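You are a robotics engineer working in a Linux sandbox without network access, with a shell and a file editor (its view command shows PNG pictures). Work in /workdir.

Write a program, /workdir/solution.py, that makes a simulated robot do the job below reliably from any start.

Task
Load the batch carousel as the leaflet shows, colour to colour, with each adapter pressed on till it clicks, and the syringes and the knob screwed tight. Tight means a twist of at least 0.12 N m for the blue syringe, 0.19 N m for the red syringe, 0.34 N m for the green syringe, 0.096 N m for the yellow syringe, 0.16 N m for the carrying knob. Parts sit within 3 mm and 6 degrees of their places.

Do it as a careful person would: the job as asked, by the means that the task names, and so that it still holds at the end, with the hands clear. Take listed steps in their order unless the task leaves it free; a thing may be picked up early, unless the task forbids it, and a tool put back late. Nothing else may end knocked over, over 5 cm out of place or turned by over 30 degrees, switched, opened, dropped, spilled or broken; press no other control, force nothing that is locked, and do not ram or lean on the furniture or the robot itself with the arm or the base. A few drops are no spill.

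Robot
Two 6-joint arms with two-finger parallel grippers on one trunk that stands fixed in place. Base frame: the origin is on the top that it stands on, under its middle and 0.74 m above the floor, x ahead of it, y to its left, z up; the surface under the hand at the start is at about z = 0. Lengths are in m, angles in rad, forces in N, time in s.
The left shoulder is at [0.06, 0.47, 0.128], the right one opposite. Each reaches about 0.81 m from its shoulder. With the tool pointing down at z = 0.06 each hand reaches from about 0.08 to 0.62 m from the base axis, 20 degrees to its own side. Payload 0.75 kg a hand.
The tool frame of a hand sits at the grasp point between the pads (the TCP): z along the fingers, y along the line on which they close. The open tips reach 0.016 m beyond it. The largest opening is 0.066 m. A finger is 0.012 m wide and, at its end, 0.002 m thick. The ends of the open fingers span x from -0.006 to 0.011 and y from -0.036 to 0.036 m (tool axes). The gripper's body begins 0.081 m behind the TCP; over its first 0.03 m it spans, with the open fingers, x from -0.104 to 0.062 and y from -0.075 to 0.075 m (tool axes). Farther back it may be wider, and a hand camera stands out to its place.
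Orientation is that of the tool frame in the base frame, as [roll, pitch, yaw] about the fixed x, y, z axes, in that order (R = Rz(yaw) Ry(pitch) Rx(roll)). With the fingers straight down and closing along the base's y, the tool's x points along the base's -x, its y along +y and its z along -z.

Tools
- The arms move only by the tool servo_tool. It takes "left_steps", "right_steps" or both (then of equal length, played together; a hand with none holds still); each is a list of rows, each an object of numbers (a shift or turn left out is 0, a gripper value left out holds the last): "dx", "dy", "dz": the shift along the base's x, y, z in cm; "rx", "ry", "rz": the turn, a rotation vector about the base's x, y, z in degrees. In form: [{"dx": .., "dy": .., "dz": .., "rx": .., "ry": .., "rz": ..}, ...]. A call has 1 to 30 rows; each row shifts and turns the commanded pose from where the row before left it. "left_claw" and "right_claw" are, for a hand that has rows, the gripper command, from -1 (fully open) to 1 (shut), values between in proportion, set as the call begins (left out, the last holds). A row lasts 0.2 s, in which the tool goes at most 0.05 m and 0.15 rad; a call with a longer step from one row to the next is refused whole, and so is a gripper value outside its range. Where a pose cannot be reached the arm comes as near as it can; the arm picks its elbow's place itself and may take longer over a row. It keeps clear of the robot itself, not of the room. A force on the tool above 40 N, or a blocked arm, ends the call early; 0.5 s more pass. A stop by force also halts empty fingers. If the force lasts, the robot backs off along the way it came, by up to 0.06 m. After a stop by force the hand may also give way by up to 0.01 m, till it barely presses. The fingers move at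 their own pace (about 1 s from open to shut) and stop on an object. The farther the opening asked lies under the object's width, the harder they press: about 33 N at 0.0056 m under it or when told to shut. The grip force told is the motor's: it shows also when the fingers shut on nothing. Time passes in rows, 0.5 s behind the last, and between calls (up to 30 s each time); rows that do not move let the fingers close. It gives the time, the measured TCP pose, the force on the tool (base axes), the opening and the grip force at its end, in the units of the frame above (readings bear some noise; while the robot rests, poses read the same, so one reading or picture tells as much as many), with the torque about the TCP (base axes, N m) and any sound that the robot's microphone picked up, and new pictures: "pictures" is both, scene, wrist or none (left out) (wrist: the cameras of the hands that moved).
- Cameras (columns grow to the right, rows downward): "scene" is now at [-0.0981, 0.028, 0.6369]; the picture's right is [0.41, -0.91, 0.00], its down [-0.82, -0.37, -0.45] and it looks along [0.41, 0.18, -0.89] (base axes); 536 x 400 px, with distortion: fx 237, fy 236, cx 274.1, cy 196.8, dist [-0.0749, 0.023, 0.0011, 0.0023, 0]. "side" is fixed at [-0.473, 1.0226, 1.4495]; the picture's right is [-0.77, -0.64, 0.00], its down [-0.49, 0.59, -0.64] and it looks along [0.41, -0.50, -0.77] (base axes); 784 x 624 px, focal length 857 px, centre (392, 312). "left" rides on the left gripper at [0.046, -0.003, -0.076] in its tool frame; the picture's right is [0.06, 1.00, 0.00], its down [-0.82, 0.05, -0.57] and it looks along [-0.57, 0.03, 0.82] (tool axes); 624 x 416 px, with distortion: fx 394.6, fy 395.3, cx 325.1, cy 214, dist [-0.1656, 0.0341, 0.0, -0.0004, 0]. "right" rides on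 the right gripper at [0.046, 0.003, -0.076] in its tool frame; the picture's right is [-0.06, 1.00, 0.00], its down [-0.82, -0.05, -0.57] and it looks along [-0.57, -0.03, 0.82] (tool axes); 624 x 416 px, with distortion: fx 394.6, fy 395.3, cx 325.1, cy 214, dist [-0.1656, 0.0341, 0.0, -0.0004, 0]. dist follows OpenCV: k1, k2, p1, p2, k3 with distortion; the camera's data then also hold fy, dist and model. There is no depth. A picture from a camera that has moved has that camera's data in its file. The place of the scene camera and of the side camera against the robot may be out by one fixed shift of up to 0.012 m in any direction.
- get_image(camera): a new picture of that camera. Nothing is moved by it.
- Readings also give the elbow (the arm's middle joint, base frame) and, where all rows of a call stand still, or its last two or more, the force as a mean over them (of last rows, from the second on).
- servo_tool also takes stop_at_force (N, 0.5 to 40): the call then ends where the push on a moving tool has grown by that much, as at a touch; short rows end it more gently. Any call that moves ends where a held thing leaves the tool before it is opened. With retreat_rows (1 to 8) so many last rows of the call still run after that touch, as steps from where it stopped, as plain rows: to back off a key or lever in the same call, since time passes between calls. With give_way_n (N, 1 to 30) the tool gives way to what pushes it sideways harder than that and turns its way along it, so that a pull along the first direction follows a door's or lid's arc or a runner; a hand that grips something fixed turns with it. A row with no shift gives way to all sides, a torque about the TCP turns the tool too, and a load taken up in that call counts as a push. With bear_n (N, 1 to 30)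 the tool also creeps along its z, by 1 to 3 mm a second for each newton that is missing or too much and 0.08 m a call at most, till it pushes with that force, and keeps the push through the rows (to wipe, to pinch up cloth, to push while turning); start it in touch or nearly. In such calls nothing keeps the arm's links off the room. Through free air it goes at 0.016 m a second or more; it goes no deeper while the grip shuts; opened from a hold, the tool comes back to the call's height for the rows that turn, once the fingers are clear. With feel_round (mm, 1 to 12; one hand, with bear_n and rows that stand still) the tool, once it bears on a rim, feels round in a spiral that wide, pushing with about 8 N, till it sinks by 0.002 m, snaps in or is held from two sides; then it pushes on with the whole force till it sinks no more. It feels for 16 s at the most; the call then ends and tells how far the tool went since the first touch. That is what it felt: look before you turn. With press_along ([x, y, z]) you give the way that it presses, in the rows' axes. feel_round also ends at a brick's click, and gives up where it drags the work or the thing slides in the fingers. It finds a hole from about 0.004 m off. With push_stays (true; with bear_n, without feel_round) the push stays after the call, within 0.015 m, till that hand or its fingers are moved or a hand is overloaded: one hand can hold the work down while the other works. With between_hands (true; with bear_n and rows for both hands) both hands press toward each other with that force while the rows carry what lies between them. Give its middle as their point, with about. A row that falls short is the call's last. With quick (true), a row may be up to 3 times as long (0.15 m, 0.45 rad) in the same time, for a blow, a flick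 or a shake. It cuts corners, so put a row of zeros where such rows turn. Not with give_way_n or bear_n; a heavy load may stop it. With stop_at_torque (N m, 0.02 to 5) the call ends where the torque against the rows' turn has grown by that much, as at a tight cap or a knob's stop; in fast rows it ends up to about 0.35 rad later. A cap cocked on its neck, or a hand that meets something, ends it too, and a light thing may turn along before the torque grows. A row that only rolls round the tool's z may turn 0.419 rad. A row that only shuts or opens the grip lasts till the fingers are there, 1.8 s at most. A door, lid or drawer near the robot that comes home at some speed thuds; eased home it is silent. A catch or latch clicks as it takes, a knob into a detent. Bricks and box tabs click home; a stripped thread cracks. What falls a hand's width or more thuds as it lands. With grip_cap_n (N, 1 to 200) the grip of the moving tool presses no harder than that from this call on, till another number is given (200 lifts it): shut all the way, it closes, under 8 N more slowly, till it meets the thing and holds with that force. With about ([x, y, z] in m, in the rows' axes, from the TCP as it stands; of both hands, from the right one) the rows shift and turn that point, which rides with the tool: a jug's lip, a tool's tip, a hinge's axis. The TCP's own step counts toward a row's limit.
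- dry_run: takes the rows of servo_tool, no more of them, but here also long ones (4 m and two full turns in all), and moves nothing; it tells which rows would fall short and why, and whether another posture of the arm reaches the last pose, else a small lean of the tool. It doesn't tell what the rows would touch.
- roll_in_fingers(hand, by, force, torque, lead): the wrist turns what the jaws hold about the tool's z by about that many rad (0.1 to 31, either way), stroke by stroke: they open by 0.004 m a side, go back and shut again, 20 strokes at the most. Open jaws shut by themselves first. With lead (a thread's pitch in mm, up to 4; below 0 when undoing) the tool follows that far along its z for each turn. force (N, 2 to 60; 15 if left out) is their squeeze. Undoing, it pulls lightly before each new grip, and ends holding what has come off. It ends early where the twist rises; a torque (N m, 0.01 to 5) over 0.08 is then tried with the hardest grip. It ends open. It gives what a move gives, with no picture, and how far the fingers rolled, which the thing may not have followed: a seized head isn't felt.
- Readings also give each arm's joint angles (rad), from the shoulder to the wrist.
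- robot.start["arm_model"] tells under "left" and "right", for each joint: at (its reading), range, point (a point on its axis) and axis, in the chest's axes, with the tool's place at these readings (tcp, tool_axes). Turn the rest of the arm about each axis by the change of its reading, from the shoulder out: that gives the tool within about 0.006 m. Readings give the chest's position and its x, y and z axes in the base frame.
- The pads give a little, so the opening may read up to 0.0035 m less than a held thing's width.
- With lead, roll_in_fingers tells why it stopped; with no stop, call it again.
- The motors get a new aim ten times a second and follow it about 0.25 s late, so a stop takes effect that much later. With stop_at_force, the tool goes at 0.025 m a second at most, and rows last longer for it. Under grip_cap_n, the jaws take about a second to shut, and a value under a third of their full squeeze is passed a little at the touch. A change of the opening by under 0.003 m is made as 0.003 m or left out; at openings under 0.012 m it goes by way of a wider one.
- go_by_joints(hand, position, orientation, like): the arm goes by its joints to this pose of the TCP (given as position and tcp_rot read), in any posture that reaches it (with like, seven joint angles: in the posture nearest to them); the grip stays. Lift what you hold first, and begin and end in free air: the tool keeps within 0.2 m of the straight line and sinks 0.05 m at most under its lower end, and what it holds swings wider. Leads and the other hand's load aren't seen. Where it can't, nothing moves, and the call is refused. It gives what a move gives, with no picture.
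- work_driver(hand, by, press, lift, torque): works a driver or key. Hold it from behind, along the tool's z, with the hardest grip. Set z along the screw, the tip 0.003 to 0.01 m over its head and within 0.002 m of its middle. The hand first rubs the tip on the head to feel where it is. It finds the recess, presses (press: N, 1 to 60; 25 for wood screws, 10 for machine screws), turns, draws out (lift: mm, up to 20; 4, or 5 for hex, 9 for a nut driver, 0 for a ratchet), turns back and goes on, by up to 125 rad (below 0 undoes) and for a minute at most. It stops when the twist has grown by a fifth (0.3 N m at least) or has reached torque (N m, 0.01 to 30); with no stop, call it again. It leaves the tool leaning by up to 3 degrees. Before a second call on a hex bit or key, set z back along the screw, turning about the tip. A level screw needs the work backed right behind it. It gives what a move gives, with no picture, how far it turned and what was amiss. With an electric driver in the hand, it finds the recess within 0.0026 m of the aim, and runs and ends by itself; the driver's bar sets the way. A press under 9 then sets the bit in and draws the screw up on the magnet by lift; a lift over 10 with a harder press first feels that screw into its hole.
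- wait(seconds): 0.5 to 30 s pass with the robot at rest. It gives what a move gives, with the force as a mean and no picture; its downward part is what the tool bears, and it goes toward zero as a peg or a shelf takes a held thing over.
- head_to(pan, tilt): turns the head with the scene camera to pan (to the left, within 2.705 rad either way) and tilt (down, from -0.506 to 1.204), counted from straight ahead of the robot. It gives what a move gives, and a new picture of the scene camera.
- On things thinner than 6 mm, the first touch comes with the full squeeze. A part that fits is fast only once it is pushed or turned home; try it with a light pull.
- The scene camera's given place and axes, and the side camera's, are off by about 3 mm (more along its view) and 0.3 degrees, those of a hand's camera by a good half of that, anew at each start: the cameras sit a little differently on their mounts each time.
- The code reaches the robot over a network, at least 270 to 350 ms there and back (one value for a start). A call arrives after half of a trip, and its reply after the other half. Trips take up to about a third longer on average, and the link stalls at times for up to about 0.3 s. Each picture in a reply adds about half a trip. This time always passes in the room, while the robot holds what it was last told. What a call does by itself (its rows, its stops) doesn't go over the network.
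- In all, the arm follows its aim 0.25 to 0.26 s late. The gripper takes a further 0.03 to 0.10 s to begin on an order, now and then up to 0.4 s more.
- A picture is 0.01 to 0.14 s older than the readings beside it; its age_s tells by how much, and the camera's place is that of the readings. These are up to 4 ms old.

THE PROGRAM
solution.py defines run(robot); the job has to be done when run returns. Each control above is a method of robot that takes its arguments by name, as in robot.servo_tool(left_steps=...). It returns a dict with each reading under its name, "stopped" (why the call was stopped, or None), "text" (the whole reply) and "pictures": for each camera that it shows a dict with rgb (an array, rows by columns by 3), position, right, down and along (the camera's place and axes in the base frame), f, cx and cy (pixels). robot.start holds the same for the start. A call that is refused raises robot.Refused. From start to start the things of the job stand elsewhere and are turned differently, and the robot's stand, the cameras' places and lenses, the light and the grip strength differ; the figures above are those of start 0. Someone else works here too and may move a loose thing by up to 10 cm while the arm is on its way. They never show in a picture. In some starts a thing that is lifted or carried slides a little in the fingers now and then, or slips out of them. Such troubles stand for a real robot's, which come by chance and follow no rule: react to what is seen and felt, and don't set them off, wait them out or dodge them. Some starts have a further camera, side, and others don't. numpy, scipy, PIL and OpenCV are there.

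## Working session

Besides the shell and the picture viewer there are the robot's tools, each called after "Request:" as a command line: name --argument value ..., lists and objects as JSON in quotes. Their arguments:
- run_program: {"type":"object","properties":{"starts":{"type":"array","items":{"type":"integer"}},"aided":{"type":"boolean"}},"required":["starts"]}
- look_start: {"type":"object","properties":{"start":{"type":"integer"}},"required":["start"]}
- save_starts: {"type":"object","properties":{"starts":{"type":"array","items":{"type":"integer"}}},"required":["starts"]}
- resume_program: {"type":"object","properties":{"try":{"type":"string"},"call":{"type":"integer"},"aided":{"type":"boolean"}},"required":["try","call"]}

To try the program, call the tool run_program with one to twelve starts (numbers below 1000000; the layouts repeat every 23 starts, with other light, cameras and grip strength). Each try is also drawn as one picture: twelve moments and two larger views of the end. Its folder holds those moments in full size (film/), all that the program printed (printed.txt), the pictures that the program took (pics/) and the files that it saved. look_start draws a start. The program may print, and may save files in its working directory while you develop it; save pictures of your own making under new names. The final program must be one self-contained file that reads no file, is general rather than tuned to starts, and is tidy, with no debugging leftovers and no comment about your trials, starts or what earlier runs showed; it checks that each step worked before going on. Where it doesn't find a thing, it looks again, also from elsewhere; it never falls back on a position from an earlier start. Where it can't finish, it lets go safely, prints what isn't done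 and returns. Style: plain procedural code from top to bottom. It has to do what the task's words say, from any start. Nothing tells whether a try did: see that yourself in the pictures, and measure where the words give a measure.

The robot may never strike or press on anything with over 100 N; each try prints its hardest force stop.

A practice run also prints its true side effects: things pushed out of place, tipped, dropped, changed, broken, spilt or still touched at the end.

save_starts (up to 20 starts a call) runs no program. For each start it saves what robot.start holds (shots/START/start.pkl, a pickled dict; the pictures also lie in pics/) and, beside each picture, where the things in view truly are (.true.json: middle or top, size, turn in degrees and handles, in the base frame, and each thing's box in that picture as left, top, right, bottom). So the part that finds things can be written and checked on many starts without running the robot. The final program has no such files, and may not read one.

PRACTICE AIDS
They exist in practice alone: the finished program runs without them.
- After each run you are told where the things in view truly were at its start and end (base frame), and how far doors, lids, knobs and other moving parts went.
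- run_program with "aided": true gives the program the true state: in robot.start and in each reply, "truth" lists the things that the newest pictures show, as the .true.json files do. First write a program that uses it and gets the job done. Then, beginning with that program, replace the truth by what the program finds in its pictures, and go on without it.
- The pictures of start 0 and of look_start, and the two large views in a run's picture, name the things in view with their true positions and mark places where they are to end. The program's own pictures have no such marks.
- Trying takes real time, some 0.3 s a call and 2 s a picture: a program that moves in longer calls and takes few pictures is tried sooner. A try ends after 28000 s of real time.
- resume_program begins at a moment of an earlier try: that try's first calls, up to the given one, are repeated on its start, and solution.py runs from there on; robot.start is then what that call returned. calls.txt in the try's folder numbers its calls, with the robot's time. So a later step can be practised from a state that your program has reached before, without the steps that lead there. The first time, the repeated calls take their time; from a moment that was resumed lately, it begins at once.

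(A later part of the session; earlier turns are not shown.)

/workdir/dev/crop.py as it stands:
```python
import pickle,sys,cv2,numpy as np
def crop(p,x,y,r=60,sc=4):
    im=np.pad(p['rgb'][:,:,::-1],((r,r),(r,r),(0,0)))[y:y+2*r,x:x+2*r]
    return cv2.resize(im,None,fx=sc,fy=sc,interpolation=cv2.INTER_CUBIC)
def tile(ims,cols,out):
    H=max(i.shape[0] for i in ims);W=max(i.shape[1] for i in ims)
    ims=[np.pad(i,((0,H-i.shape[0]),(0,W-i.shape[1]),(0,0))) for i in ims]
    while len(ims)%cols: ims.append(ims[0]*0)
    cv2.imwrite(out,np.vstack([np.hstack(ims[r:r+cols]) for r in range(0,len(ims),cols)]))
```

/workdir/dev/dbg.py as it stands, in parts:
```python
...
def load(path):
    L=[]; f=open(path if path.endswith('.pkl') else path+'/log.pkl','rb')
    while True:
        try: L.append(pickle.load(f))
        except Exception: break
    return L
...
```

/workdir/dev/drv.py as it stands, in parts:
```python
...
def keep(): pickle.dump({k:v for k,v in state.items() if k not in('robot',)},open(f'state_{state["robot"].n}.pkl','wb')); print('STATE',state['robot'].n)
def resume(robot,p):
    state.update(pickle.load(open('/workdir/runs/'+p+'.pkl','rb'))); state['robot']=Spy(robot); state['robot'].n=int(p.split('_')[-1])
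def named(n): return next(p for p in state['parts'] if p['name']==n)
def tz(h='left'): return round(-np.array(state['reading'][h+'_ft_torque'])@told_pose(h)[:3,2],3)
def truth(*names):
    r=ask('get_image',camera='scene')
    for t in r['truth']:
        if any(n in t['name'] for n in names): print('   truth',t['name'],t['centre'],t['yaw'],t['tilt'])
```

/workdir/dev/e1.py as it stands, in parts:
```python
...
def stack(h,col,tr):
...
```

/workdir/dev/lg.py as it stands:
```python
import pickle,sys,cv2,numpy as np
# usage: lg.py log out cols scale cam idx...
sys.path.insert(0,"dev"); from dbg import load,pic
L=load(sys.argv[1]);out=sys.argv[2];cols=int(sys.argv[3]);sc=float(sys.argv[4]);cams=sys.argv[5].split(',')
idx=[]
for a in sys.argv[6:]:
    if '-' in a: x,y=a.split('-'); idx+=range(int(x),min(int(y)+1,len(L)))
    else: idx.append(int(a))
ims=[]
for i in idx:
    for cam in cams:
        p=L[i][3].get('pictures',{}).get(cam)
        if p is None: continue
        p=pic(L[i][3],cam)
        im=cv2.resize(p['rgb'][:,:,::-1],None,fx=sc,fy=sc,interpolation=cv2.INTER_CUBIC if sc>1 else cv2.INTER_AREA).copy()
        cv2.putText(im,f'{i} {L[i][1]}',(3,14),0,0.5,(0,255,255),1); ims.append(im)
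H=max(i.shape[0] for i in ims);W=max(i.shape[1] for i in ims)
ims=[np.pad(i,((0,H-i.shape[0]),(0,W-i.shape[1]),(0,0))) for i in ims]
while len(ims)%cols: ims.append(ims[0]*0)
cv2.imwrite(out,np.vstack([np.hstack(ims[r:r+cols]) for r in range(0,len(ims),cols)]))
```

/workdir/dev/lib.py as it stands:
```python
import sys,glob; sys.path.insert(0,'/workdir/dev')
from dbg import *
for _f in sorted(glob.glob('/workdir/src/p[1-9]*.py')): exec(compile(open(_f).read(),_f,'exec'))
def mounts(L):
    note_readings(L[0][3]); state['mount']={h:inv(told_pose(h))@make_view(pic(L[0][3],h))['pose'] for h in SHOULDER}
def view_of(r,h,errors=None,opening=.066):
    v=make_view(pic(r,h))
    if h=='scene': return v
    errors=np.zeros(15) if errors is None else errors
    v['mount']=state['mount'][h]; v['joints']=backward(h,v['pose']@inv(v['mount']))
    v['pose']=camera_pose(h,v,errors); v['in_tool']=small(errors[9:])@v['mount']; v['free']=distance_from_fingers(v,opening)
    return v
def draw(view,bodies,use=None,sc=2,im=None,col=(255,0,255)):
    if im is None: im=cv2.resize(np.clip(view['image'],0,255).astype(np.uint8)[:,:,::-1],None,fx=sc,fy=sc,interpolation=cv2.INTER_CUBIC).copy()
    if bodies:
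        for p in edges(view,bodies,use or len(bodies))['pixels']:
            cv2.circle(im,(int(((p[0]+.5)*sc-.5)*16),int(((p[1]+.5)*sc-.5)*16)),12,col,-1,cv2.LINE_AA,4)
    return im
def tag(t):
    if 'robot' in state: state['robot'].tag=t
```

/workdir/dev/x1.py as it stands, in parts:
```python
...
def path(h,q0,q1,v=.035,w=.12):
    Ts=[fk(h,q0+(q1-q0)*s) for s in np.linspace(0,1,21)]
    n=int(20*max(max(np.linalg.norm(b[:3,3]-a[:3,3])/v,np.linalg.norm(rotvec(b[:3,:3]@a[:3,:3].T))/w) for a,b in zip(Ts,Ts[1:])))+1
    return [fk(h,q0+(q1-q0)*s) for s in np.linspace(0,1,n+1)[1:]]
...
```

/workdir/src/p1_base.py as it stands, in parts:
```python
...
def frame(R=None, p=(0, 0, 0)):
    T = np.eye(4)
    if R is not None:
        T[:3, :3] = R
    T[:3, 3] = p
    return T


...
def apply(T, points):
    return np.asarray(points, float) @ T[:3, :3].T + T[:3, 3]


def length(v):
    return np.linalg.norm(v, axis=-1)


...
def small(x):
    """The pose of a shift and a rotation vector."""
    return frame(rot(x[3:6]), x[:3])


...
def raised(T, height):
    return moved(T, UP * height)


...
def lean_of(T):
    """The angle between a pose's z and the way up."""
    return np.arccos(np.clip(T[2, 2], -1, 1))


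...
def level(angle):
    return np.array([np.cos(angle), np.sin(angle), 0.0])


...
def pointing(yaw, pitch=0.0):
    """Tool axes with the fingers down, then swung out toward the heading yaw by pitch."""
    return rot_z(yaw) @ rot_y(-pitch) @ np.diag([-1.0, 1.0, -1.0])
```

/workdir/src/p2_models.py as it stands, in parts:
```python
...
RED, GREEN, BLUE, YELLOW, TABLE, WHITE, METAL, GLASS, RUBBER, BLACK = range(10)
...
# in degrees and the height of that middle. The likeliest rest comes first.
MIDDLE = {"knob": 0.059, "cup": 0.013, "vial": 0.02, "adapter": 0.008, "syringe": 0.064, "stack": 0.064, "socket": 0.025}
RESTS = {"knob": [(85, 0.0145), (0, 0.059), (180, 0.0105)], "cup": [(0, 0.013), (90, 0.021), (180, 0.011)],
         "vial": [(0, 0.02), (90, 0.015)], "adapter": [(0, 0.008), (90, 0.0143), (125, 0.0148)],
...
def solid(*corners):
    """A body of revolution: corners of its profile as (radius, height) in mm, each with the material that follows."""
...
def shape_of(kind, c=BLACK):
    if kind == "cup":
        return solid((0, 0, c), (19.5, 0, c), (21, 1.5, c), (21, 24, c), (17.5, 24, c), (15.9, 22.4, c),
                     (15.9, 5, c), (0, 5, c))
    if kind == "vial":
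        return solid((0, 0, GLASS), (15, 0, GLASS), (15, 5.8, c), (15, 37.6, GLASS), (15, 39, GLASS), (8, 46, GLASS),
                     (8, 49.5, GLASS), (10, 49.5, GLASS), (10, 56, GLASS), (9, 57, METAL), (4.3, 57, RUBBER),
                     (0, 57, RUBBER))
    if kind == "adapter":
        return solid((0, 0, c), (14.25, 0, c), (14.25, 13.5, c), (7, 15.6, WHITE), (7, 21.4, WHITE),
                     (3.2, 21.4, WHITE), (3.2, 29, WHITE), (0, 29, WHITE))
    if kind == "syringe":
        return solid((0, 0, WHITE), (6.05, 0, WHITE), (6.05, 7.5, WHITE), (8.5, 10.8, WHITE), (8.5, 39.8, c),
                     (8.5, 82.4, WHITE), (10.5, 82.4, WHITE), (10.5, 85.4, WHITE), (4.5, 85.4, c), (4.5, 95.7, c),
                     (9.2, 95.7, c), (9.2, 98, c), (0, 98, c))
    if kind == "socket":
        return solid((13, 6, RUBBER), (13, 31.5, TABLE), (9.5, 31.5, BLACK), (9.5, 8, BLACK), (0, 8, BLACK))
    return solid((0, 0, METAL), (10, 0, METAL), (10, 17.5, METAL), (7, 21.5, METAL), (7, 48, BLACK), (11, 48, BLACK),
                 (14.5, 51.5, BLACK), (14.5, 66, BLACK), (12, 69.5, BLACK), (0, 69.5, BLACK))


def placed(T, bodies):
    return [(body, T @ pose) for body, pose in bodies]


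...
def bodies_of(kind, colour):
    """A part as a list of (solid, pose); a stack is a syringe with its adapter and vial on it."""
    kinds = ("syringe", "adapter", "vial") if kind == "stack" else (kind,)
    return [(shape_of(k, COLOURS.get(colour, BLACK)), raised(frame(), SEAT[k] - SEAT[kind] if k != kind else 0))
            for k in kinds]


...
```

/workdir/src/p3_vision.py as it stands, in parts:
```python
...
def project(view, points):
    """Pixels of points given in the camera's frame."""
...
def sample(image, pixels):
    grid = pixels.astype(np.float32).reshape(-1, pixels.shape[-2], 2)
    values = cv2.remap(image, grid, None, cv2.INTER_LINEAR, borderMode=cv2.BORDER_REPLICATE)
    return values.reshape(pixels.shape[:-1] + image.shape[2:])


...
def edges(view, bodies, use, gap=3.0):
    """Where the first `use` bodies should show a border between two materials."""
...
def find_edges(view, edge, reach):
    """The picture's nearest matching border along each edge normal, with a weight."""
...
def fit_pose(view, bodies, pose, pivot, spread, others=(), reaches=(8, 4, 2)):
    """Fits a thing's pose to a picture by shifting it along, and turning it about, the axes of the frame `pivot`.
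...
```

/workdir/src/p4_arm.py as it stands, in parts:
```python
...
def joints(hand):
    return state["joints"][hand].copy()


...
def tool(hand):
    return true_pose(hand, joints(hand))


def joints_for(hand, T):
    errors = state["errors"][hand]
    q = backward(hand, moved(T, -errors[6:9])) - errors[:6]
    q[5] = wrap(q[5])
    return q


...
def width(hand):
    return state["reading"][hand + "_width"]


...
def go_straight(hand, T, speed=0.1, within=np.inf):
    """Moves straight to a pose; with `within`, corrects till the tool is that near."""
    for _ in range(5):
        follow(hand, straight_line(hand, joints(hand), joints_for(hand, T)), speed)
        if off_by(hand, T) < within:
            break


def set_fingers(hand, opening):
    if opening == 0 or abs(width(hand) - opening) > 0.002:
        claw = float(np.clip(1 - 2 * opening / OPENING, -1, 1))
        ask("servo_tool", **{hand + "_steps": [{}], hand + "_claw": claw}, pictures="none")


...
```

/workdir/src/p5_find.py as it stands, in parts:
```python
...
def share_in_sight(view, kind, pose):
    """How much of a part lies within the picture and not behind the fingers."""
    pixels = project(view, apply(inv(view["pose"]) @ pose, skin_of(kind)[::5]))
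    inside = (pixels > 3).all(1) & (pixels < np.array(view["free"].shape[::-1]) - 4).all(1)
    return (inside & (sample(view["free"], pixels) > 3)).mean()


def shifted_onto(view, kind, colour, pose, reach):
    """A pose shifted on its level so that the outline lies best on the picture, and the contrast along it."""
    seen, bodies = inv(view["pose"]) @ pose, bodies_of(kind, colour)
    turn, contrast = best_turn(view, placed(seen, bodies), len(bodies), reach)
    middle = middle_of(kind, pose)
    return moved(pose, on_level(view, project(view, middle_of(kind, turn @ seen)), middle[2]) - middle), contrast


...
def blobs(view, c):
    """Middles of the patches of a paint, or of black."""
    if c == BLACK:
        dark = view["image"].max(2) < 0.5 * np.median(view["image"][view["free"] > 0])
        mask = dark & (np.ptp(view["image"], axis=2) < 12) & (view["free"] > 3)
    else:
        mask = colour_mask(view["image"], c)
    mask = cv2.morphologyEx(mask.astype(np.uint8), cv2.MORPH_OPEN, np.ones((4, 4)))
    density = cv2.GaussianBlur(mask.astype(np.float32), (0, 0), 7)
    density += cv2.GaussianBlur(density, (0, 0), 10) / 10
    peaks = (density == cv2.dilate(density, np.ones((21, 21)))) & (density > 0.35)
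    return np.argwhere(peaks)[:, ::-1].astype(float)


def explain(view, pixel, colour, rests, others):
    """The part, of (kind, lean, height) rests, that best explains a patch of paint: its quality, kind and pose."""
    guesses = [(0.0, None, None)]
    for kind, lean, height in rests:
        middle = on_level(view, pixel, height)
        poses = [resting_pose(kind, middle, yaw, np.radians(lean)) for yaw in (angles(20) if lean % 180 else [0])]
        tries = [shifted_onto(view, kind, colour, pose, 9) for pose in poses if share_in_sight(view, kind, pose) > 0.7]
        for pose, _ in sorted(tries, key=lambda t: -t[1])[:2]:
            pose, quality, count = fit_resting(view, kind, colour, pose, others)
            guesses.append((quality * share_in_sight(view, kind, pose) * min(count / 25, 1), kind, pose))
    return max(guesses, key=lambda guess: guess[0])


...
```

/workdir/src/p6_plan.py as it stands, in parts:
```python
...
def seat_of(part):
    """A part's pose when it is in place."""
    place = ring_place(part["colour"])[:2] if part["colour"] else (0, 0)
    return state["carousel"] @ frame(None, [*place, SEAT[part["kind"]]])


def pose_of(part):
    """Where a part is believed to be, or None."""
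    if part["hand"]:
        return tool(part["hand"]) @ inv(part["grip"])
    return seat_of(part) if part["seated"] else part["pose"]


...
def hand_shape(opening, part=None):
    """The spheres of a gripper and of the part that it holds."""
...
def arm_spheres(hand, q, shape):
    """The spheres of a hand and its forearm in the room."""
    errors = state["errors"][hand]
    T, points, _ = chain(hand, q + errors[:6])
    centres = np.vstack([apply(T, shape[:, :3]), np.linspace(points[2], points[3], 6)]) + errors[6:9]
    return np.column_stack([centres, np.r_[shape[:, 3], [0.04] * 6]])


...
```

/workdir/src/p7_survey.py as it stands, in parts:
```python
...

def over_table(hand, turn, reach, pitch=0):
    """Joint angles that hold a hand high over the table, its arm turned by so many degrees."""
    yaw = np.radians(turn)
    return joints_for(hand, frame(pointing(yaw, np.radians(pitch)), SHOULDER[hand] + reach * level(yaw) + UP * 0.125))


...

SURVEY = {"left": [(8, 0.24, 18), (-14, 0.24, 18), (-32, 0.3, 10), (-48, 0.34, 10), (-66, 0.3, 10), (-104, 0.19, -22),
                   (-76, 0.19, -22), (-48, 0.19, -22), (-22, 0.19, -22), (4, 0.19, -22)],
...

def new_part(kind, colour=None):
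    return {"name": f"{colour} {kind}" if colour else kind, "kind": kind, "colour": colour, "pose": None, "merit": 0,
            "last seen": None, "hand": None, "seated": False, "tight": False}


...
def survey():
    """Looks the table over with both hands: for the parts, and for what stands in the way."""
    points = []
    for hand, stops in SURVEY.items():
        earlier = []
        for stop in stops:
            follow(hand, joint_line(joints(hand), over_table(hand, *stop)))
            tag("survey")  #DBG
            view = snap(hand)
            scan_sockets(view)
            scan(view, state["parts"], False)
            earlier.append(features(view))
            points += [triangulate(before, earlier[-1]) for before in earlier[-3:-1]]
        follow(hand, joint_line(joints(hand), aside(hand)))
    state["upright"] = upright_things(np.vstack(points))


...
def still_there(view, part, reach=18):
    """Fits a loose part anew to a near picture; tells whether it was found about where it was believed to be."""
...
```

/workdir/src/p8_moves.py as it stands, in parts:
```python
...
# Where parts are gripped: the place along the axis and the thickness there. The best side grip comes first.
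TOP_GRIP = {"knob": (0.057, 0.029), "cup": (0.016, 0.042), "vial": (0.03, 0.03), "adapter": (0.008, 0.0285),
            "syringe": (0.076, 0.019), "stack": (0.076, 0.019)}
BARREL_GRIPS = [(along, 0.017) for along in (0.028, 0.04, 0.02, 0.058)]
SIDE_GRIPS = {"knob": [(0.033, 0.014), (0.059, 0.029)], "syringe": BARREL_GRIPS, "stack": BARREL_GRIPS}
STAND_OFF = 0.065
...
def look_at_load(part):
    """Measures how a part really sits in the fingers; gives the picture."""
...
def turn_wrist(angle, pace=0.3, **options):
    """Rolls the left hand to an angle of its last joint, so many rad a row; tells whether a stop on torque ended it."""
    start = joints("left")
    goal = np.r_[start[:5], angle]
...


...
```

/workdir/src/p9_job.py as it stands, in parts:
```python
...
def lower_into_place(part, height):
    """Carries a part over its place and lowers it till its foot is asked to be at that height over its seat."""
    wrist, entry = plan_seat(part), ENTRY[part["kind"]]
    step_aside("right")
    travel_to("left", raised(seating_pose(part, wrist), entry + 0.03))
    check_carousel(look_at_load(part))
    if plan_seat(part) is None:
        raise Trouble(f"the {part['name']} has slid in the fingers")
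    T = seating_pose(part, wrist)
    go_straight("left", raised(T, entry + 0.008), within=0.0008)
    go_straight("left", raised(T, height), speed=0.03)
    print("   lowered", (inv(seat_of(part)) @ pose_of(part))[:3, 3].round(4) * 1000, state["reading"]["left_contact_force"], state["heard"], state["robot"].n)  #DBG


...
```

```bash
cd /workdir; python3 dev/lg.py runs/018_start12/log.pkl v/m.png 3 0.85 left,right 64-110; cat > dev/b2.py <<'E'
from drv import *
import sys
for d in sys.argv[1:]:
    S=pickle.load(open(sorted(glob.glob(d+'/state_*.pkl'),key=lambda f:int(f[:-4].split('_')[-1]))[0],'rb'))
    print(d,len(S['log']),len(S['upright']),' | '.join(f"{p['name']} {p['merit']:.2f}" for p in S['parts']))
    for q,k,c,s,dist in S['log']:
        if q>.4 and k=='vial': print('  ',round(q,2),k,c,(s[:2]*1000).round(),round(dist,2))
E
python3 dev/b2.py runs/018_start1[24]
```

```text
runs/018_start12 635 1760 knob 0.64 | yellow cup 0.74 | green cup 0.73 | red cup 0.76 | blue cup 0.79 | yellow vial 0.74 | green vial 0.00 | red vial 0.57 | blue vial 0.79 | yellow adapter 0.82 | green adapter 0.81 | red adapter 0.78 | blue adapter 0.75 | yellow syringe 0.71 | green syringe 0.59 | red syringe 0.71 | blue syringe 0.73
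   0.93 vial yellow [408. 358.] 0.37
   0.96 vial blue [408. 446.] 0.35
   0.51 vial red [570. 346.] 0.46
   0.78 vial red [481. 470.] 0.41
runs/018_start14 1014 1750 knob 0.60 | yellow cup 0.76 | green cup 0.75 | red cup 0.82 | blue cup 0.81 | yellow vial 0.55 | green vial 0.00 | red vial 0.82 | blue vial 0.00 | yellow adapter 0.73 | green adapter 0.80 | red adapter 0.76 | blue adapter 0.80 | yellow syringe 0.70 | green syringe 0.74 | red syringe 0.50 | blue syringe 0.73
   0.74 vial yellow [459. 454.] 0.37
   1.0 vial red [426. 388.] 0.37
   0.71 vial yellow [460. 453.] 0.38
   0.72 vial yellow [462. 451.] 0.38
   0.44 vial yellow [513. 318.] 0.41
   0.69 vial yellow [462. 452.] 0.41
   0.58 vial blue [357. 466.] 0.36
   0.74 vial yellow [459. 454.] 0.4
```

View /workdir/v/m.png

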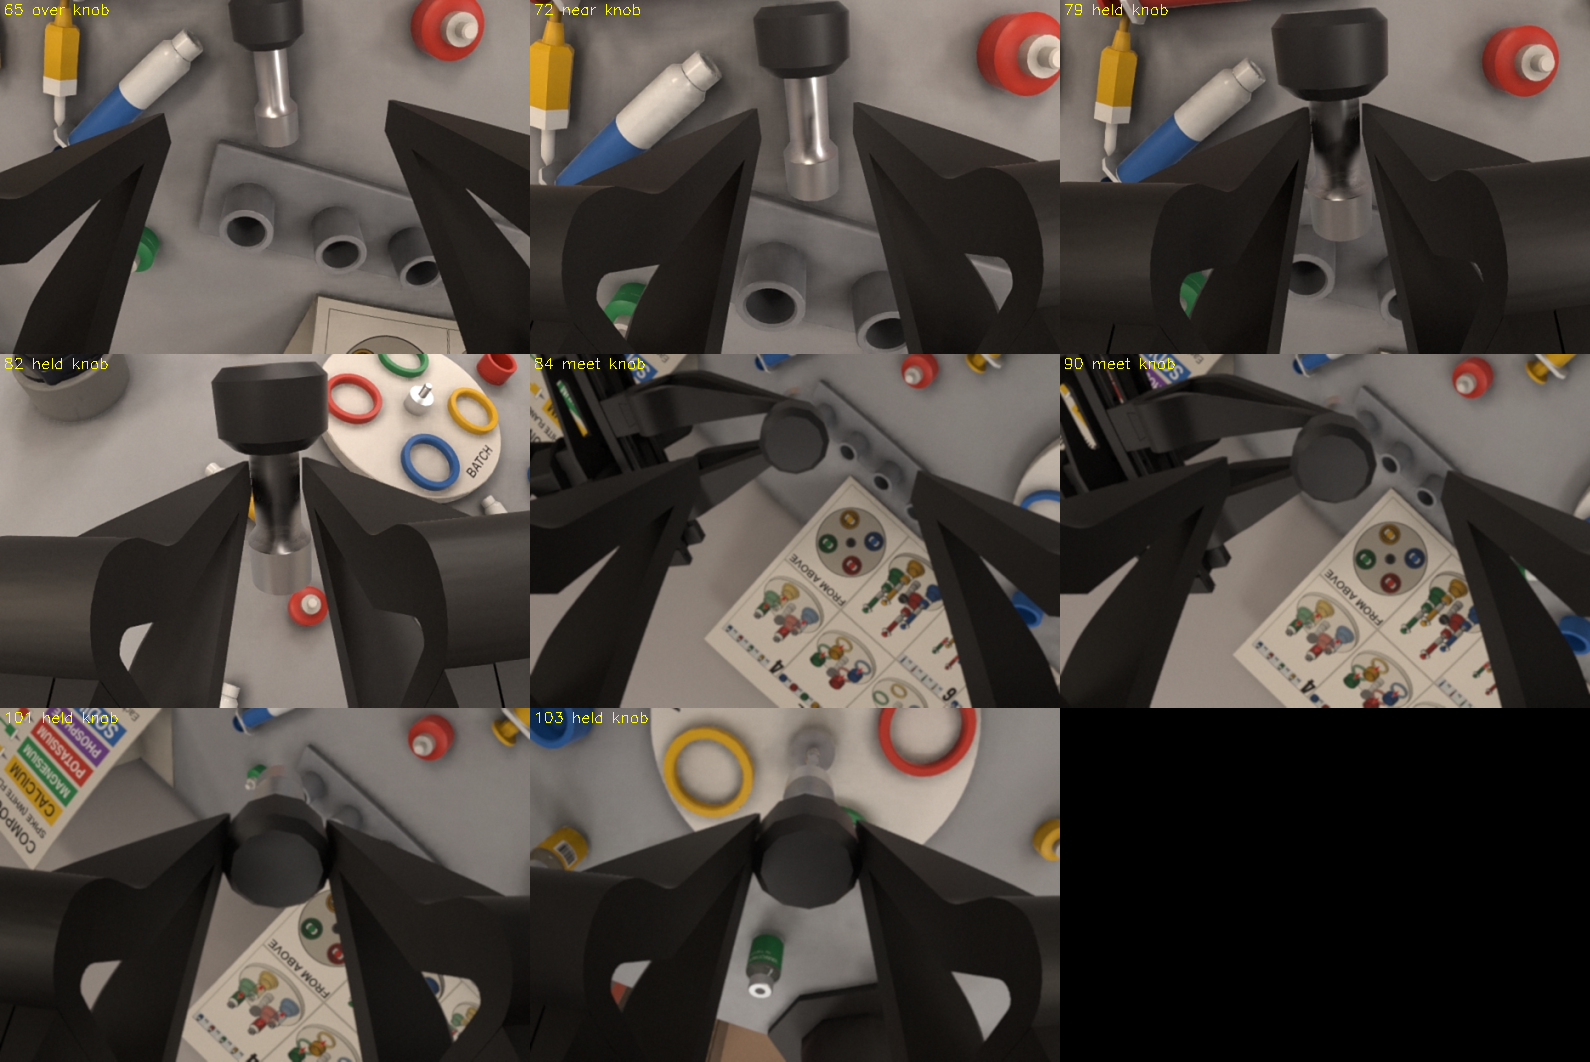

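```bash
cd /workdir; cat > dev/b3.py <<'E'
from drv import *
from crop import tile
d='runs/018_start12'; L=load(d); state.update(pickle.load(open(d+'/state_63.pkl','rb')))
k=named('knob'); ims=[]
V=[view_of(L[i][3],'right',state['errors']['right'],o) for i,o in((65,.066),(72,.028))]
for v in V:
    still_there(v,k); im=draw(v,placed(inv(v['pose'])@k['pose'],bodies_of('knob',None)),sc=3); ims.append(im[:800,700:1250])
d='runs/018_start14'; L=load(d); state.update(pickle.load(open(d+'/state_63.pkl','rb')))
k=named('knob')
V=[view_of(e[3],'right',state['errors']['right'],o) for e,o in zip([e for e in L if e[1].endswith('knob') and e[0]=='get_image'],(.066,.021))]
for v in V:
    still_there(v,k); im=draw(v,placed(inv(v['pose'])@k['pose'],bodies_of('knob',None)),sc=3); ims.append(im[:800,700:1250])
cv2.imwrite('v/m.png',np.hstack(ims))
E
python3 dev/b3.py && python3 dev/lg.py runs/018_start14/log.pkl v/n.png 4 0.62 left 28-48
```

```text
   see knob [-1.8 -3.5  3.4] 17.8 79.0 0.94 162
   see knob [-0.2 -0.1  0.9] 18.7 78.0 0.78 228
   see knob [-1.4  4.1  1.4] 15.8 85.0 0.8 188
   see knob [-2.5 -1.3  1.9] 17.7 86.0 0.75 207
```

View /workdir/v/m.png

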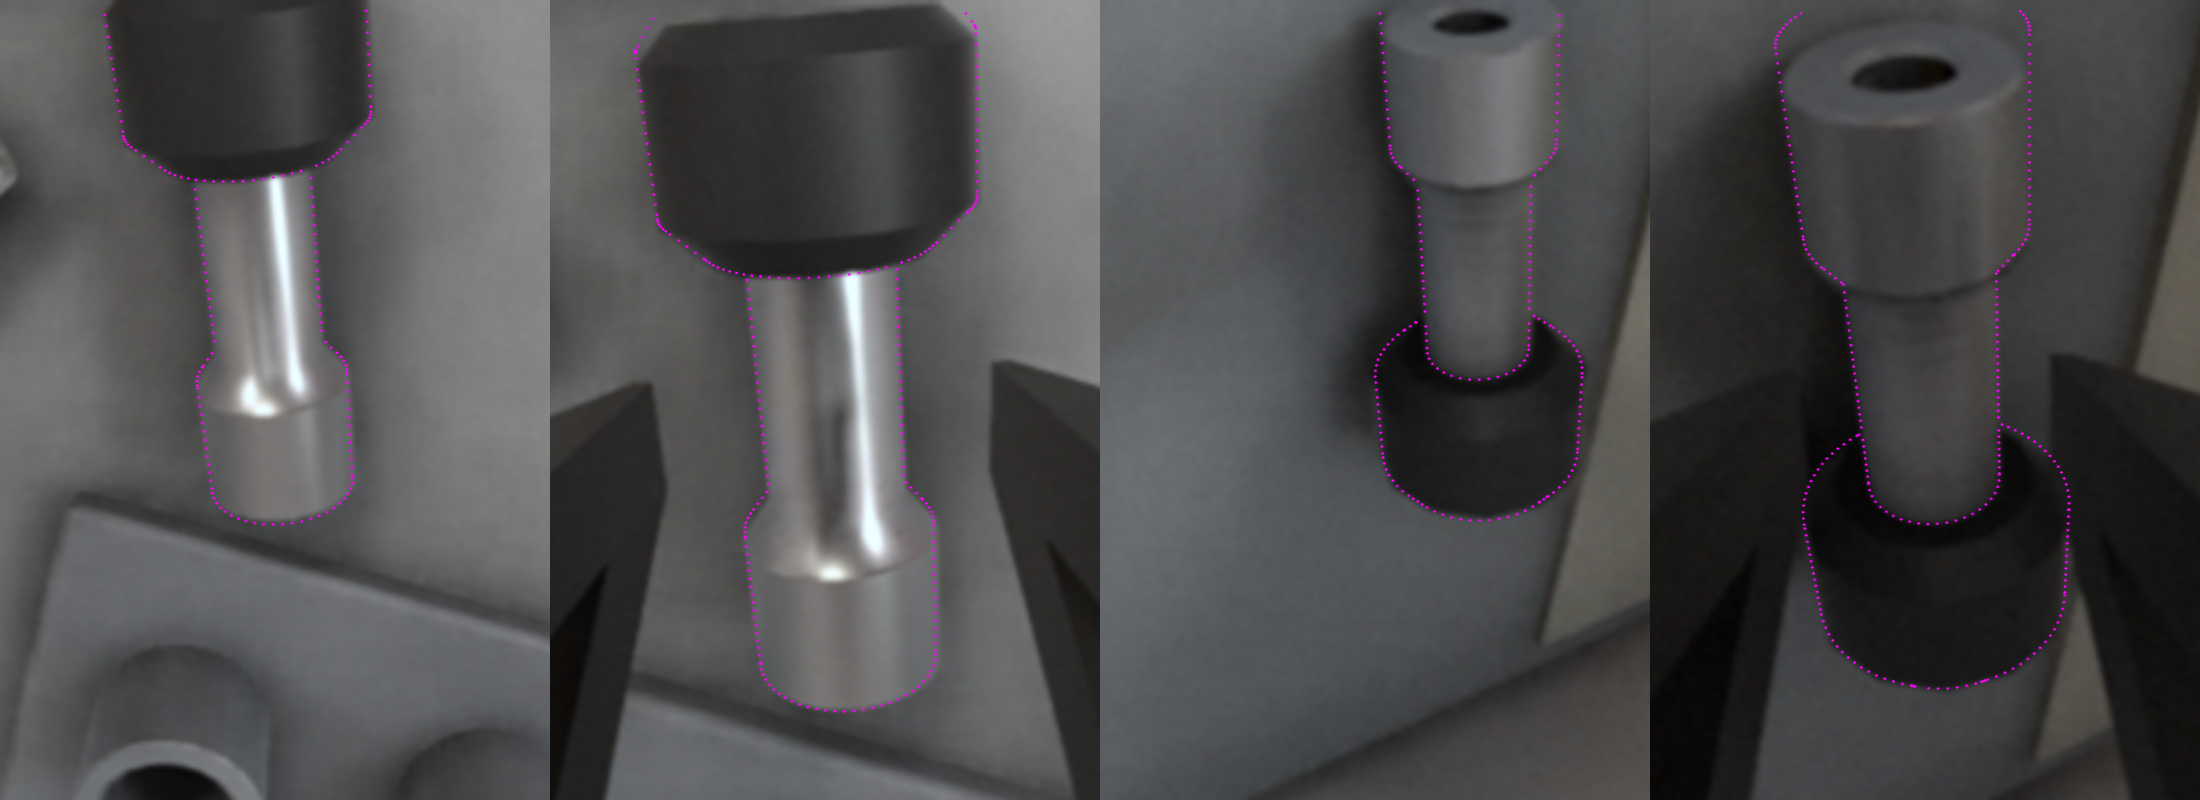

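View /workdir/v/n.png

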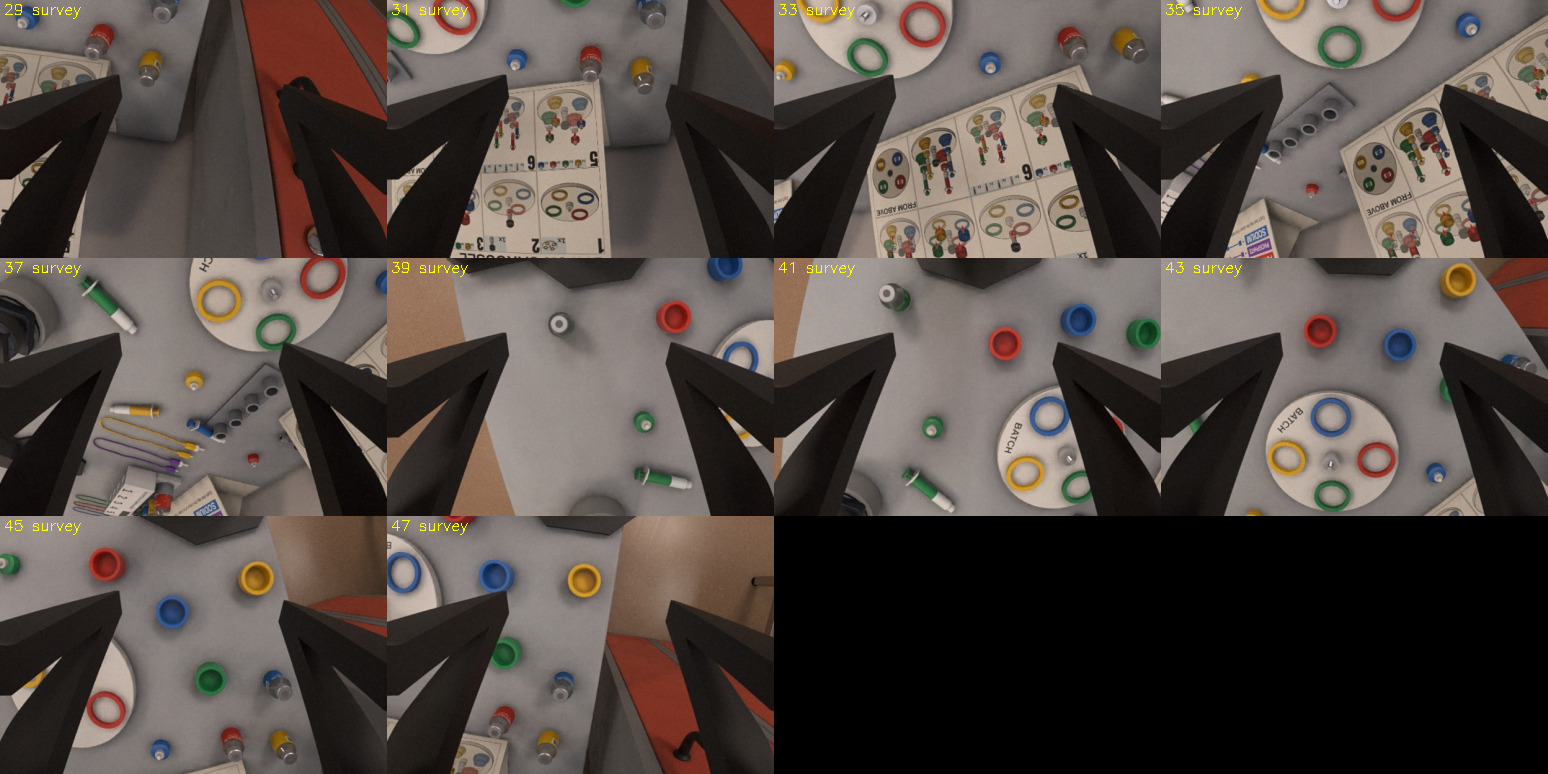

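```bash
cd /workdir; cat > dev/b3.py <<'E'
from drv import *
data=[]
for d,ops in(('runs/018_start12',(.066,.028,.0156,.0156)),('runs/018_start14',(.066,.021))):
    L=load(d); state.update(pickle.load(open(d+'/state_63.pkl','rb'))); k=named('knob')
    V=[view_of(e[3],'right',state['errors']['right'],o) for e,o in zip([e for e in L if e[1].endswith('knob') and e[0]=='get_image'],ops)][:2]
    for v in V: still_there(v,k); data.append([v,k['pose']])
def body(p):
    rb,zb,rn,zn,rh,zh,c1,L,c2=p
    return solid((0,0,BLACK),(4.2,0,METAL),(rb,0,METAL),(rb,zb,METAL),(rn,zn,METAL),(rn,zh,BLACK),(15-c1,zh,BLACK),(15,zh+c1,BLACK),(15,L-c2,BLACK),(15-c2,L,BLACK),(0,L,BLACK))
p=np.array([10.2,15.5,7.1,19.5,15,47,3.5,67,3.])
for it in range(8):
    B=body(p); rows=[]; rhs=[]; Q=[]
    for n,(v,P) in enumerate(data):
        P,q,c=fit_pose(v,[(B,frame())],P,frame(None,apply(P,UP*.05)),[.005,.005,.005,.05,.05,.1],reaches=(12,8,4,3) if it<3 else (4,3)); data[n][1]=P; Q.append((round(q,2),round(apply(P,UP*.057)[2]*1000,1),np.degrees(lean_of(P)).round(1)))
        T=inv(v['pose'])@P; e=edges(v,[(B,T)],1); f,w=find_edges(v,e,8 if it<4 else 4)
        r=np.hypot(*e['own'][:,:2].T); z=e['own'][:,2]; pr=B['profile']; ss=np.linspace(0,len(pr)-1,2001); dense=np.c_[np.interp(ss,np.arange(len(pr)),pr[:,0]),np.interp(ss,np.arange(len(pr)),pr[:,1])]
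        s=ss[cdist(np.c_[r,z],dense).argmin(1)]
        def miss(pp,x):
            pr=body(pp)['profile']; rr=np.interp(s,np.arange(len(pr)),pr[:,0]); zz=np.interp(s,np.arange(len(pr)),pr[:,1])
            own=np.c_[e['own'][:,:2]/np.maximum(r,1e-6)[:,None]*rr[:,None],zz]
            return ((project(v,apply(T@small(x),own))-f)*e['normal']).sum(1)
        m=miss(p,np.zeros(6)); J=np.zeros((len(m),9+6*len(data)))
        for j in range(9): J[:,j]=(miss(p+np.eye(9)[j]*.1,np.zeros(6))-m)/.1
        for j in range(6): J[:,9+6*n+j]=(miss(p,np.eye(6)[j]*1e-4)-m)/.1
        w=np.sqrt(w/(1+(m/(3 if it<4 else 1.2))**2)); rows.append(J*w[:,None]); rhs.append(m*w)
    J=np.vstack(rows); m=np.concatenate(rhs); dx=-np.linalg.solve(J.T@J+np.eye(J.shape[1])*np.r_[[2]*9,[.01]*(6*len(data))],J.T@m); p=p+dx[:9]; print(p,Q)
cv2.imwrite('v/m.png',np.hstack([draw(v,[(body(p),inv(v['pose'])@P)],sc=3)[:800,700:1250] for v,P in data]))
E
python3 dev/b3.py | tail -3
cat > dev/b1.py <<'E'
from sv import *
L=load('runs/017_start24'); state['heard']=''; mounts(L); state['errors']={h:np.zeros(15) for h in SHOULDER}
base={h:view_of([e for e in L if e[1]=='survey' and h in e[3].get('pictures',{})][0][3],h) for h in SHOULDER}
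xs=np.arange(-.05,.66,.01); ys=np.arange(-.33,.62,.01); P=np.stack(np.broadcast_arrays(xs[:,None],ys[None],.02),-1)
pts=[]
for s in range(23):
    for f in glob.glob(f'shots/{s}/pics/*.true.json'):
        J=json.load(open(f)); J=J if isinstance(J,list) else J.get('things',[])
        pts+=[t['centre'][:2] for t in J if 'carousel' not in t['name']]
pts=np.unique(pts,axis=0); W=np.exp(-(cdist(P.reshape(-1,3)[:,:2],pts).min(1)/.05)**2).reshape(P.shape[:2])*(length(P[...,:2]-[.06,.47])>.125)
def gain(h,s):
    turn,reach,pitch,yaw=s; T=frame(pointing(np.radians(turn+yaw),np.radians(pitch)),SHOULDER[h]+reach*level(np.radians(turn))+UP*.125); q=joints_for(h,T)
    if (q<JOINT_LOW+.1).any() or (q>JOINT_HIGH-.05).any(): return None
    S=arm_spheres(h,q,hand_shape(.066)); top=S[:,:3]+S[:,3:]
    if top[:,1].max()>.62 or ((top[:,0]>.45+.55*np.minimum(S[:,2]-S[:,3],.3)-.1)).any() or cdist(S[:,:3],ROBOT_POINTS[::20]).min()<.1: return None
    v=base[h]; Wc=T@state['mount'][h]; C=apply(inv(Wc),P); px=project(v,C); d=length(C)
    ok=(px>30).all(-1)&(px<[594,386]).all(-1)&(sample(v['free'],px)>26)&(C[...,2]>0)
    ang=np.degrees(np.arccos((Wc[2,3]-.02)/d))
    return ok*np.clip((.52-d)/.14,0,1)*np.clip((ang-12)/14,0,1)*.85
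C=[(h,s) for h,ts in(('left',range(-130,20,10)),('right',range(20,100,8))) for s in product(ts,(.2,.26,.32,.38,.44),(0,10,20),(-90,-45,0,45,90))]
G=[(c,gain(*c)) for c in C]; G=[(c,g) for c,g in G if g is not None]; print(len(G))
miss=W.copy(); chosen=[]
for n in range(17):
    c,g=max(G,key=lambda t:(miss*t[1]).sum()); miss*=1-g; chosen.append((c,g))
for rep in range(3):
  for n in range(len(chosen)):
    miss=W*np.prod([1-g for i,(c,g) in enumerate(chosen) if i!=n],axis=0); chosen[n]=max(G,key=lambda t:-((miss*(1-t[1]))**1.5).sum())
miss=W*np.prod([1-g for c,g in chosen],axis=0); print(sorted(c for c,g in chosen),miss.sum()/W.sum())
im=cv2.resize(cv2.applyColorMap(np.clip(np.prod([1-g for c,g in chosen],axis=0)*255,0,255).astype(np.uint8),cv2.COLORMAP_JET)[::-1,::-1],None,fx=6,fy=6,interpolation=0)
for c in pts: cv2.circle(im,(int((ys[-1]-c[1])*600+3),int((xs[-1]-c[0])*600+3)),2,(255,255,255),-1)
cv2.imwrite('v/n.png',im)
E
python3 dev/b1.py
```

```text
[10.3  15.54  7.22 19.6  15.   45.59  4.32 66.57  2.55] [(np.float64(0.99), np.float64(13.3), np.float64(83.5)), (np.float64(0.99), np.float64(14.5), np.float64(83.1)), (np.float64(0.83), np.float64(14.7), np.float64(83.1)), (np.float64(0.86), np.float64(15.7), np.float64(84.2))]
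[10.31 15.53  7.22 19.67 15.   45.63  4.32 66.6   2.54] [(np.float64(0.99), np.float64(13.3), np.float64(83.4)), (np.float64(0.99), np.float64(14.5), np.float64(83.1)), (np.float64(0.83), np.float64(14.5), np.float64(83.1)), (np.float64(0.86), np.float64(15.6), np.float64(84.2))]
[10.31 15.53  7.22 19.72 15.   45.66  4.31 66.63  2.52] [(np.float64(0.99), np.float64(13.3), np.float64(83.3)), (np.float64(0.99), np.float64(14.4), np.float64(83.0)), (np.float64(0.83), np.float64(14.5), np.float64(83.2)), (np.float64(0.85), np.float64(15.6), np.float64(84.3))]
1475
[('left', (-120, 0.2, 20, 90)), ('left', (-70, 0.32, 20, -90)), ('left', (-60, 0.26, 0, 45)), ('left', (-50, 0.2, 20, 90)), ('left', (-50, 0.38, 0, -90)), ('left', (-40, 0.2, 20, -90)), ('left', (-40, 0.32, 0, 90)), ('left', (-40, 0.38, 10, 0)), ('left', (-20, 0.2, 10, 90)), ('left', (-10, 0.32, 0, 45)), ('left', (-10, 0.38, 20, 0)), ('left', (0, 0.2, 20, -90)), ('right', (36, 0.44, 0, 0)), ('right', (44, 0.32, 10, 45)), ('right', (44, 0.44, 0, 45)), ('right', (44, 0.44, 10, 0)), ('right', (60, 0.26, 0, 45))] 0.06201790416179687
```

View /workdir/v/n.png

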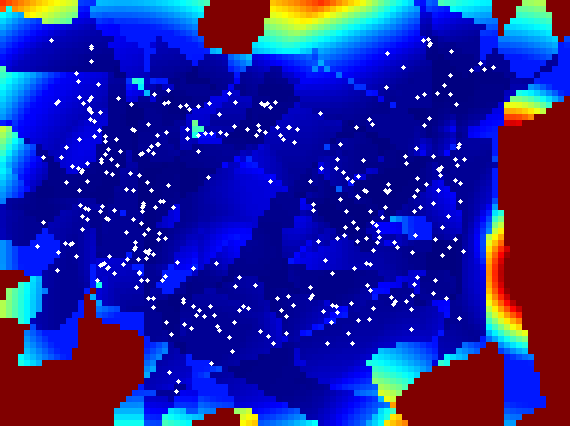

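```bash
cd /workdir; python3 - <<'E'
p='src/p2_models.py'; s=open(p).read()
a=s.index("    return solid((0, 0, METAL), (10, 0, METAL), (10, 17.5"); b=s.index("def placed(")
s=s[:a]+'''    return solid((0, 0, BLACK), (4.2, 0, METAL), (10.3, 0, METAL), (10.3, 15.5, METAL), (7.2, 19.7, METAL),
                 (7.2, 45.7, BLACK), (10.7, 45.7, BLACK), (15, 50, BLACK), (15, 64.1, BLACK), (12.5, 66.6, BLACK),
                 (0, 66.6, BLACK))


'''+s[b:]
s=s.replace('MIDDLE = {"knob": 0.059','MIDDLE = {"knob": 0.056').replace('"knob": [(85, 0.0145), (0, 0.059), (180, 0.0105)]','"knob": [(84, 0.0147), (0, 0.056), (180, 0.0106)]')
open(p,'w').write(s)
p='src/p8_moves.py'; s=open(p).read()
s=s.replace('TOP_GRIP = {"knob": (0.057, 0.029)','TOP_GRIP = {"knob": (0.056, 0.03)').replace('"knob": [(0.033, 0.014), (0.059, 0.029)]','"knob": [(0.009, 0.0206), (0.033, 0.018), (0.057, 0.03)]')
open(p,'w').write(s)
p='src/p7_survey.py'; s=open(p).read()
a=s.index("SURVEY = {"); b=s.index("def new_part")
s=s[:a]+'''SURVEY = {"left": [(0, 0.2, 20, -90), (-40, 0.2, 20, -90), (-70, 0.32, 20, -90), (-50, 0.38, 0, -90), (-40, 0.38, 10, 0),
                   (-25, 0.28, 15, 0), (-10, 0.36, 20, 0), (-10, 0.32, 0, 45), (-60, 0.26, 0, 45), (-120, 0.2, 20, 90),
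                   (-50, 0.2, 20, 90), (-40, 0.32, 0, 90), (-20, 0.2, 10, 90)],
          "right": [(24, 0.28, 20, 0), (36, 0.42, 0, 0), (44, 0.44, 10, 0), (44, 0.44, 0, 45), (44, 0.32, 10, 45),
                    (60, 0.26, 0, 45)]}


'''+s[b:]
s=s.replace('''def over_table(hand, turn, reach, pitch=0):
    """Joint angles that hold a hand high over the table, its arm turned by so many degrees."""
    yaw = np.radians(turn)
    return joints_for(hand, frame(pointing(yaw, np.radians(pitch)), SHOULDER[hand] + reach * level(yaw) + UP * 0.125))
''','''def over_table(hand, turn, reach, pitch=0, look=0):
    """Joint angles that hold a hand high over the table: its arm is turned, and it looks aside, by so many degrees."""
    R = pointing(np.radians(turn + look), np.radians(pitch))
    return joints_for(hand, frame(R, SHOULDER[hand] + reach * level(np.radians(turn)) + UP * 0.125))
''')
s=s.replace("for before in earlier[-3:-1]]","for before in earlier[:-1]]")
open(p,'w').write(s)
p='src/p5_find.py'; s=open(p).read()
s=s.replace("(density > 0.35)","(density > 0.25)")
s=s.replace('''        tries = [shifted_onto(view, kind, colour, pose, 9) for pose in poses if share_in_sight(view, kind, pose) > 0.7]''','''        tries = [shifted_onto(view, kind, colour, pose, 9 if lean % 180 else 15)
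                 for pose in poses if share_in_sight(view, kind, pose) > 0.7]''')
open(p,'w').write(s)
E
cat > solution.py <<'E'
import sys; sys.path.insert(0,'/workdir/dev')
from drv import *
def rep(t,k): 
    r=state['reading']; print(t,state['robot'].n,np.degrees(joints('left')[5]).round(),((inv(seat_of(k))@pose_of(k))[:3,3]*1000).round(1),tz(),r['left_contact_force'],width('left'),r.get('heard'),r['stopped'])
def run(robot):
    resume(robot,'018_start12/state_101')
    k=named('knob'); look_at_load(k); lower_into_place(k,0.008)
    for i in range(3):
        go_straight('left',raised(tool('left'),-.003),speed=.03); rep('down',k)
        if state['reading']['left_contact_force'][2]>8: break
    keep()
    for s in range(4):
        for a in np.linspace(-2.9,2.9,7)[1:]:
            st=turn_wrist(a,.1,stop_at_torque=.08); rep('turn',k)
            if st: break
        truth('carousel'); look_at_load(k)
        if st: break
        set_fingers('left',.04); turn_wrist(-2.9); rep('open',k); set_fingers('left',0); rep('shut',k)
    keep()
E
```

```text
(no output)
```

Request:
resume_program --try "018_start12" --call 101 --aided true

```text
start 12: the program crashed; ended at 240 s after 3 calls; force stops 0; side effects: tc knob is still touched; picture: runs/019_start12/film.png
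truly, at the start (base frame, m): batch carousel middle [0.274, 0.194, 0.024], turned 86.0 degrees; blue vial cup middle [0.434, 0.247, 0.012], turned -87.0 degrees; blue vial middle [0.419, 0.44, 0.029], turned -79.0 degrees; red vial cup middle [0.32, 0.348, 0.012], turned 36.0 degrees; red vial middle [0.492, 0.463, 0.029], turned 150.0 degrees; green vial cup middle [0.291, 0.438, 0.012], turned 57.0 degrees; green vial middle [0.225, 0.371, 0.029], turned 46.0 degrees; yellow vial cup middle [0.098, 0.329, 0.012], turned 172.0 degrees; yellow vial middle [0.414, 0.351, 0.029], turned -174.0 degrees; blue vial adapter middle [0.187, -0.111, 0.015], turned 46.0 degrees; blue syringe middle [0.389, -0.159, 0.009], turned 54.0 degrees; red vial adapter middle [0.309, -0.027, 0.015], turned 179.0 degrees; red syringe middle [0.319, -0.152, 0.012], turned 26.0 degrees; green vial adapter middle [0.481, -0.146, 0.015], turned 23.0 degrees; green syringe middle [0.429, 0.148, 0.009], turned 71.0 degrees; yellow vial adapter middle [0.082, 0.159, 0.015], turned -96.0 degrees
truly, at the end (base frame, m): batch carousel middle [0.274, 0.194, 0.024], turned 86.0 degrees; blue vial cup middle [0.434, 0.247, 0.012], turned -87.0 degrees; blue vial middle [0.419, 0.44, 0.029], turned -79.0 degrees; red vial cup middle [0.32, 0.348, 0.012], turned 36.0 degrees; red vial middle [0.492, 0.463, 0.029], turned 150.0 degrees; green vial cup middle [0.291, 0.438, 0.012], turned 57.0 degrees; green vial middle [0.225, 0.371, 0.029], turned 46.0 degrees; yellow vial cup middle [0.098, 0.329, 0.012], turned 172.0 degrees; yellow vial middle [0.414, 0.351, 0.029], turned -174.0 degrees; blue vial adapter middle [0.187, -0.111, 0.015], turned 46.0 degrees; blue syringe middle [0.389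, -0.159, 0.009], turned 54.0 degrees; red vial adapter middle [0.309, -0.027, 0.015], turned 179.0 degrees; red syringe middle [0.319, -0.152, 0.012], turned 26.0 degrees; green vial adapter middle [0.481, -0.146, 0.015], turned 23.0 degrees; green syringe middle [0.429, 0.148, 0.009], turned 71.0 degrees; yellow vial adapter middle [0.082, 0.159, 0.015], turned -96.0 degrees
   held [-1.2  0.1  0.3 -0.2  1.   0. ] 0.81 135 width 0.0285 32.8
   held [ 0.5  0.  -0.1  0.7 -5.3  0. ] 0.76 122 width 0.0285 33.4
   carousel [-0.2 -0.2 -0. ] 0.85 431
Traceback (most recent call last):
  File "solution.py", line 7, in run
    k=named('knob'); look_at_load(k); lower_into_place(k,0.008)
                                      ~~~~~~~~~~~~~~~~^^^^^^^^^
  File "/workdir/src/p9_job.py", line 80, in lower_into_place
    raise Trouble(f"the {part['name']} has slid in the fingers")
lib.Trouble: the knob has slid in the fingers
```

```bash
cd /workdir; cat > dev/b4.py <<'E'
from drv import *
L=load('runs/019_start12'); state.update(pickle.load(open('runs/018_start12/state_101.pkl','rb'))); k=named('knob'); ims=[]
for e in L[1:]:
    if e[0]!='get_image': continue
    v=view_of(e[3],'left',state['errors']['left'],.0285); v['pose']=v['in_tool']; P=inv(k['grip']); B=bodies_of('knob',None)
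    for sp,re in(([.001,.001,.001,.005,.005,0],(4,2)),([0.003, 0.002, 0.003, 0.02, 0.06, 0.02],(20,12,8,5,3,2))):
        Q,q,n=fit_pose(v,B,P,frame(None,UP*.008),sp,reaches=re); print(Q[:3,3]*1000,Q[:3,2],q,n); ims.append(draw(v,placed(inv(v['pose'])@Q,B),sc=3)[100:800,700:1250])
cv2.imwrite('v/m.png',np.hstack(ims))
E
python3 dev/b4.py
```

```text
[-0.01  1.19 66.44] [-0.   -0.01 -1.  ] 0.7894736842105263 133
[ 0.47  1.32 66.86] [-0.02 -0.02 -1.  ] 0.8148148148148148 135
[-0.22  1.33 66.53] [ 0.   -0.01 -1.  ] 0.8175182481751825 137
[-4.51  0.57 66.51] [ 0.08 -0.   -1.  ] 0.7603305785123967 121
```

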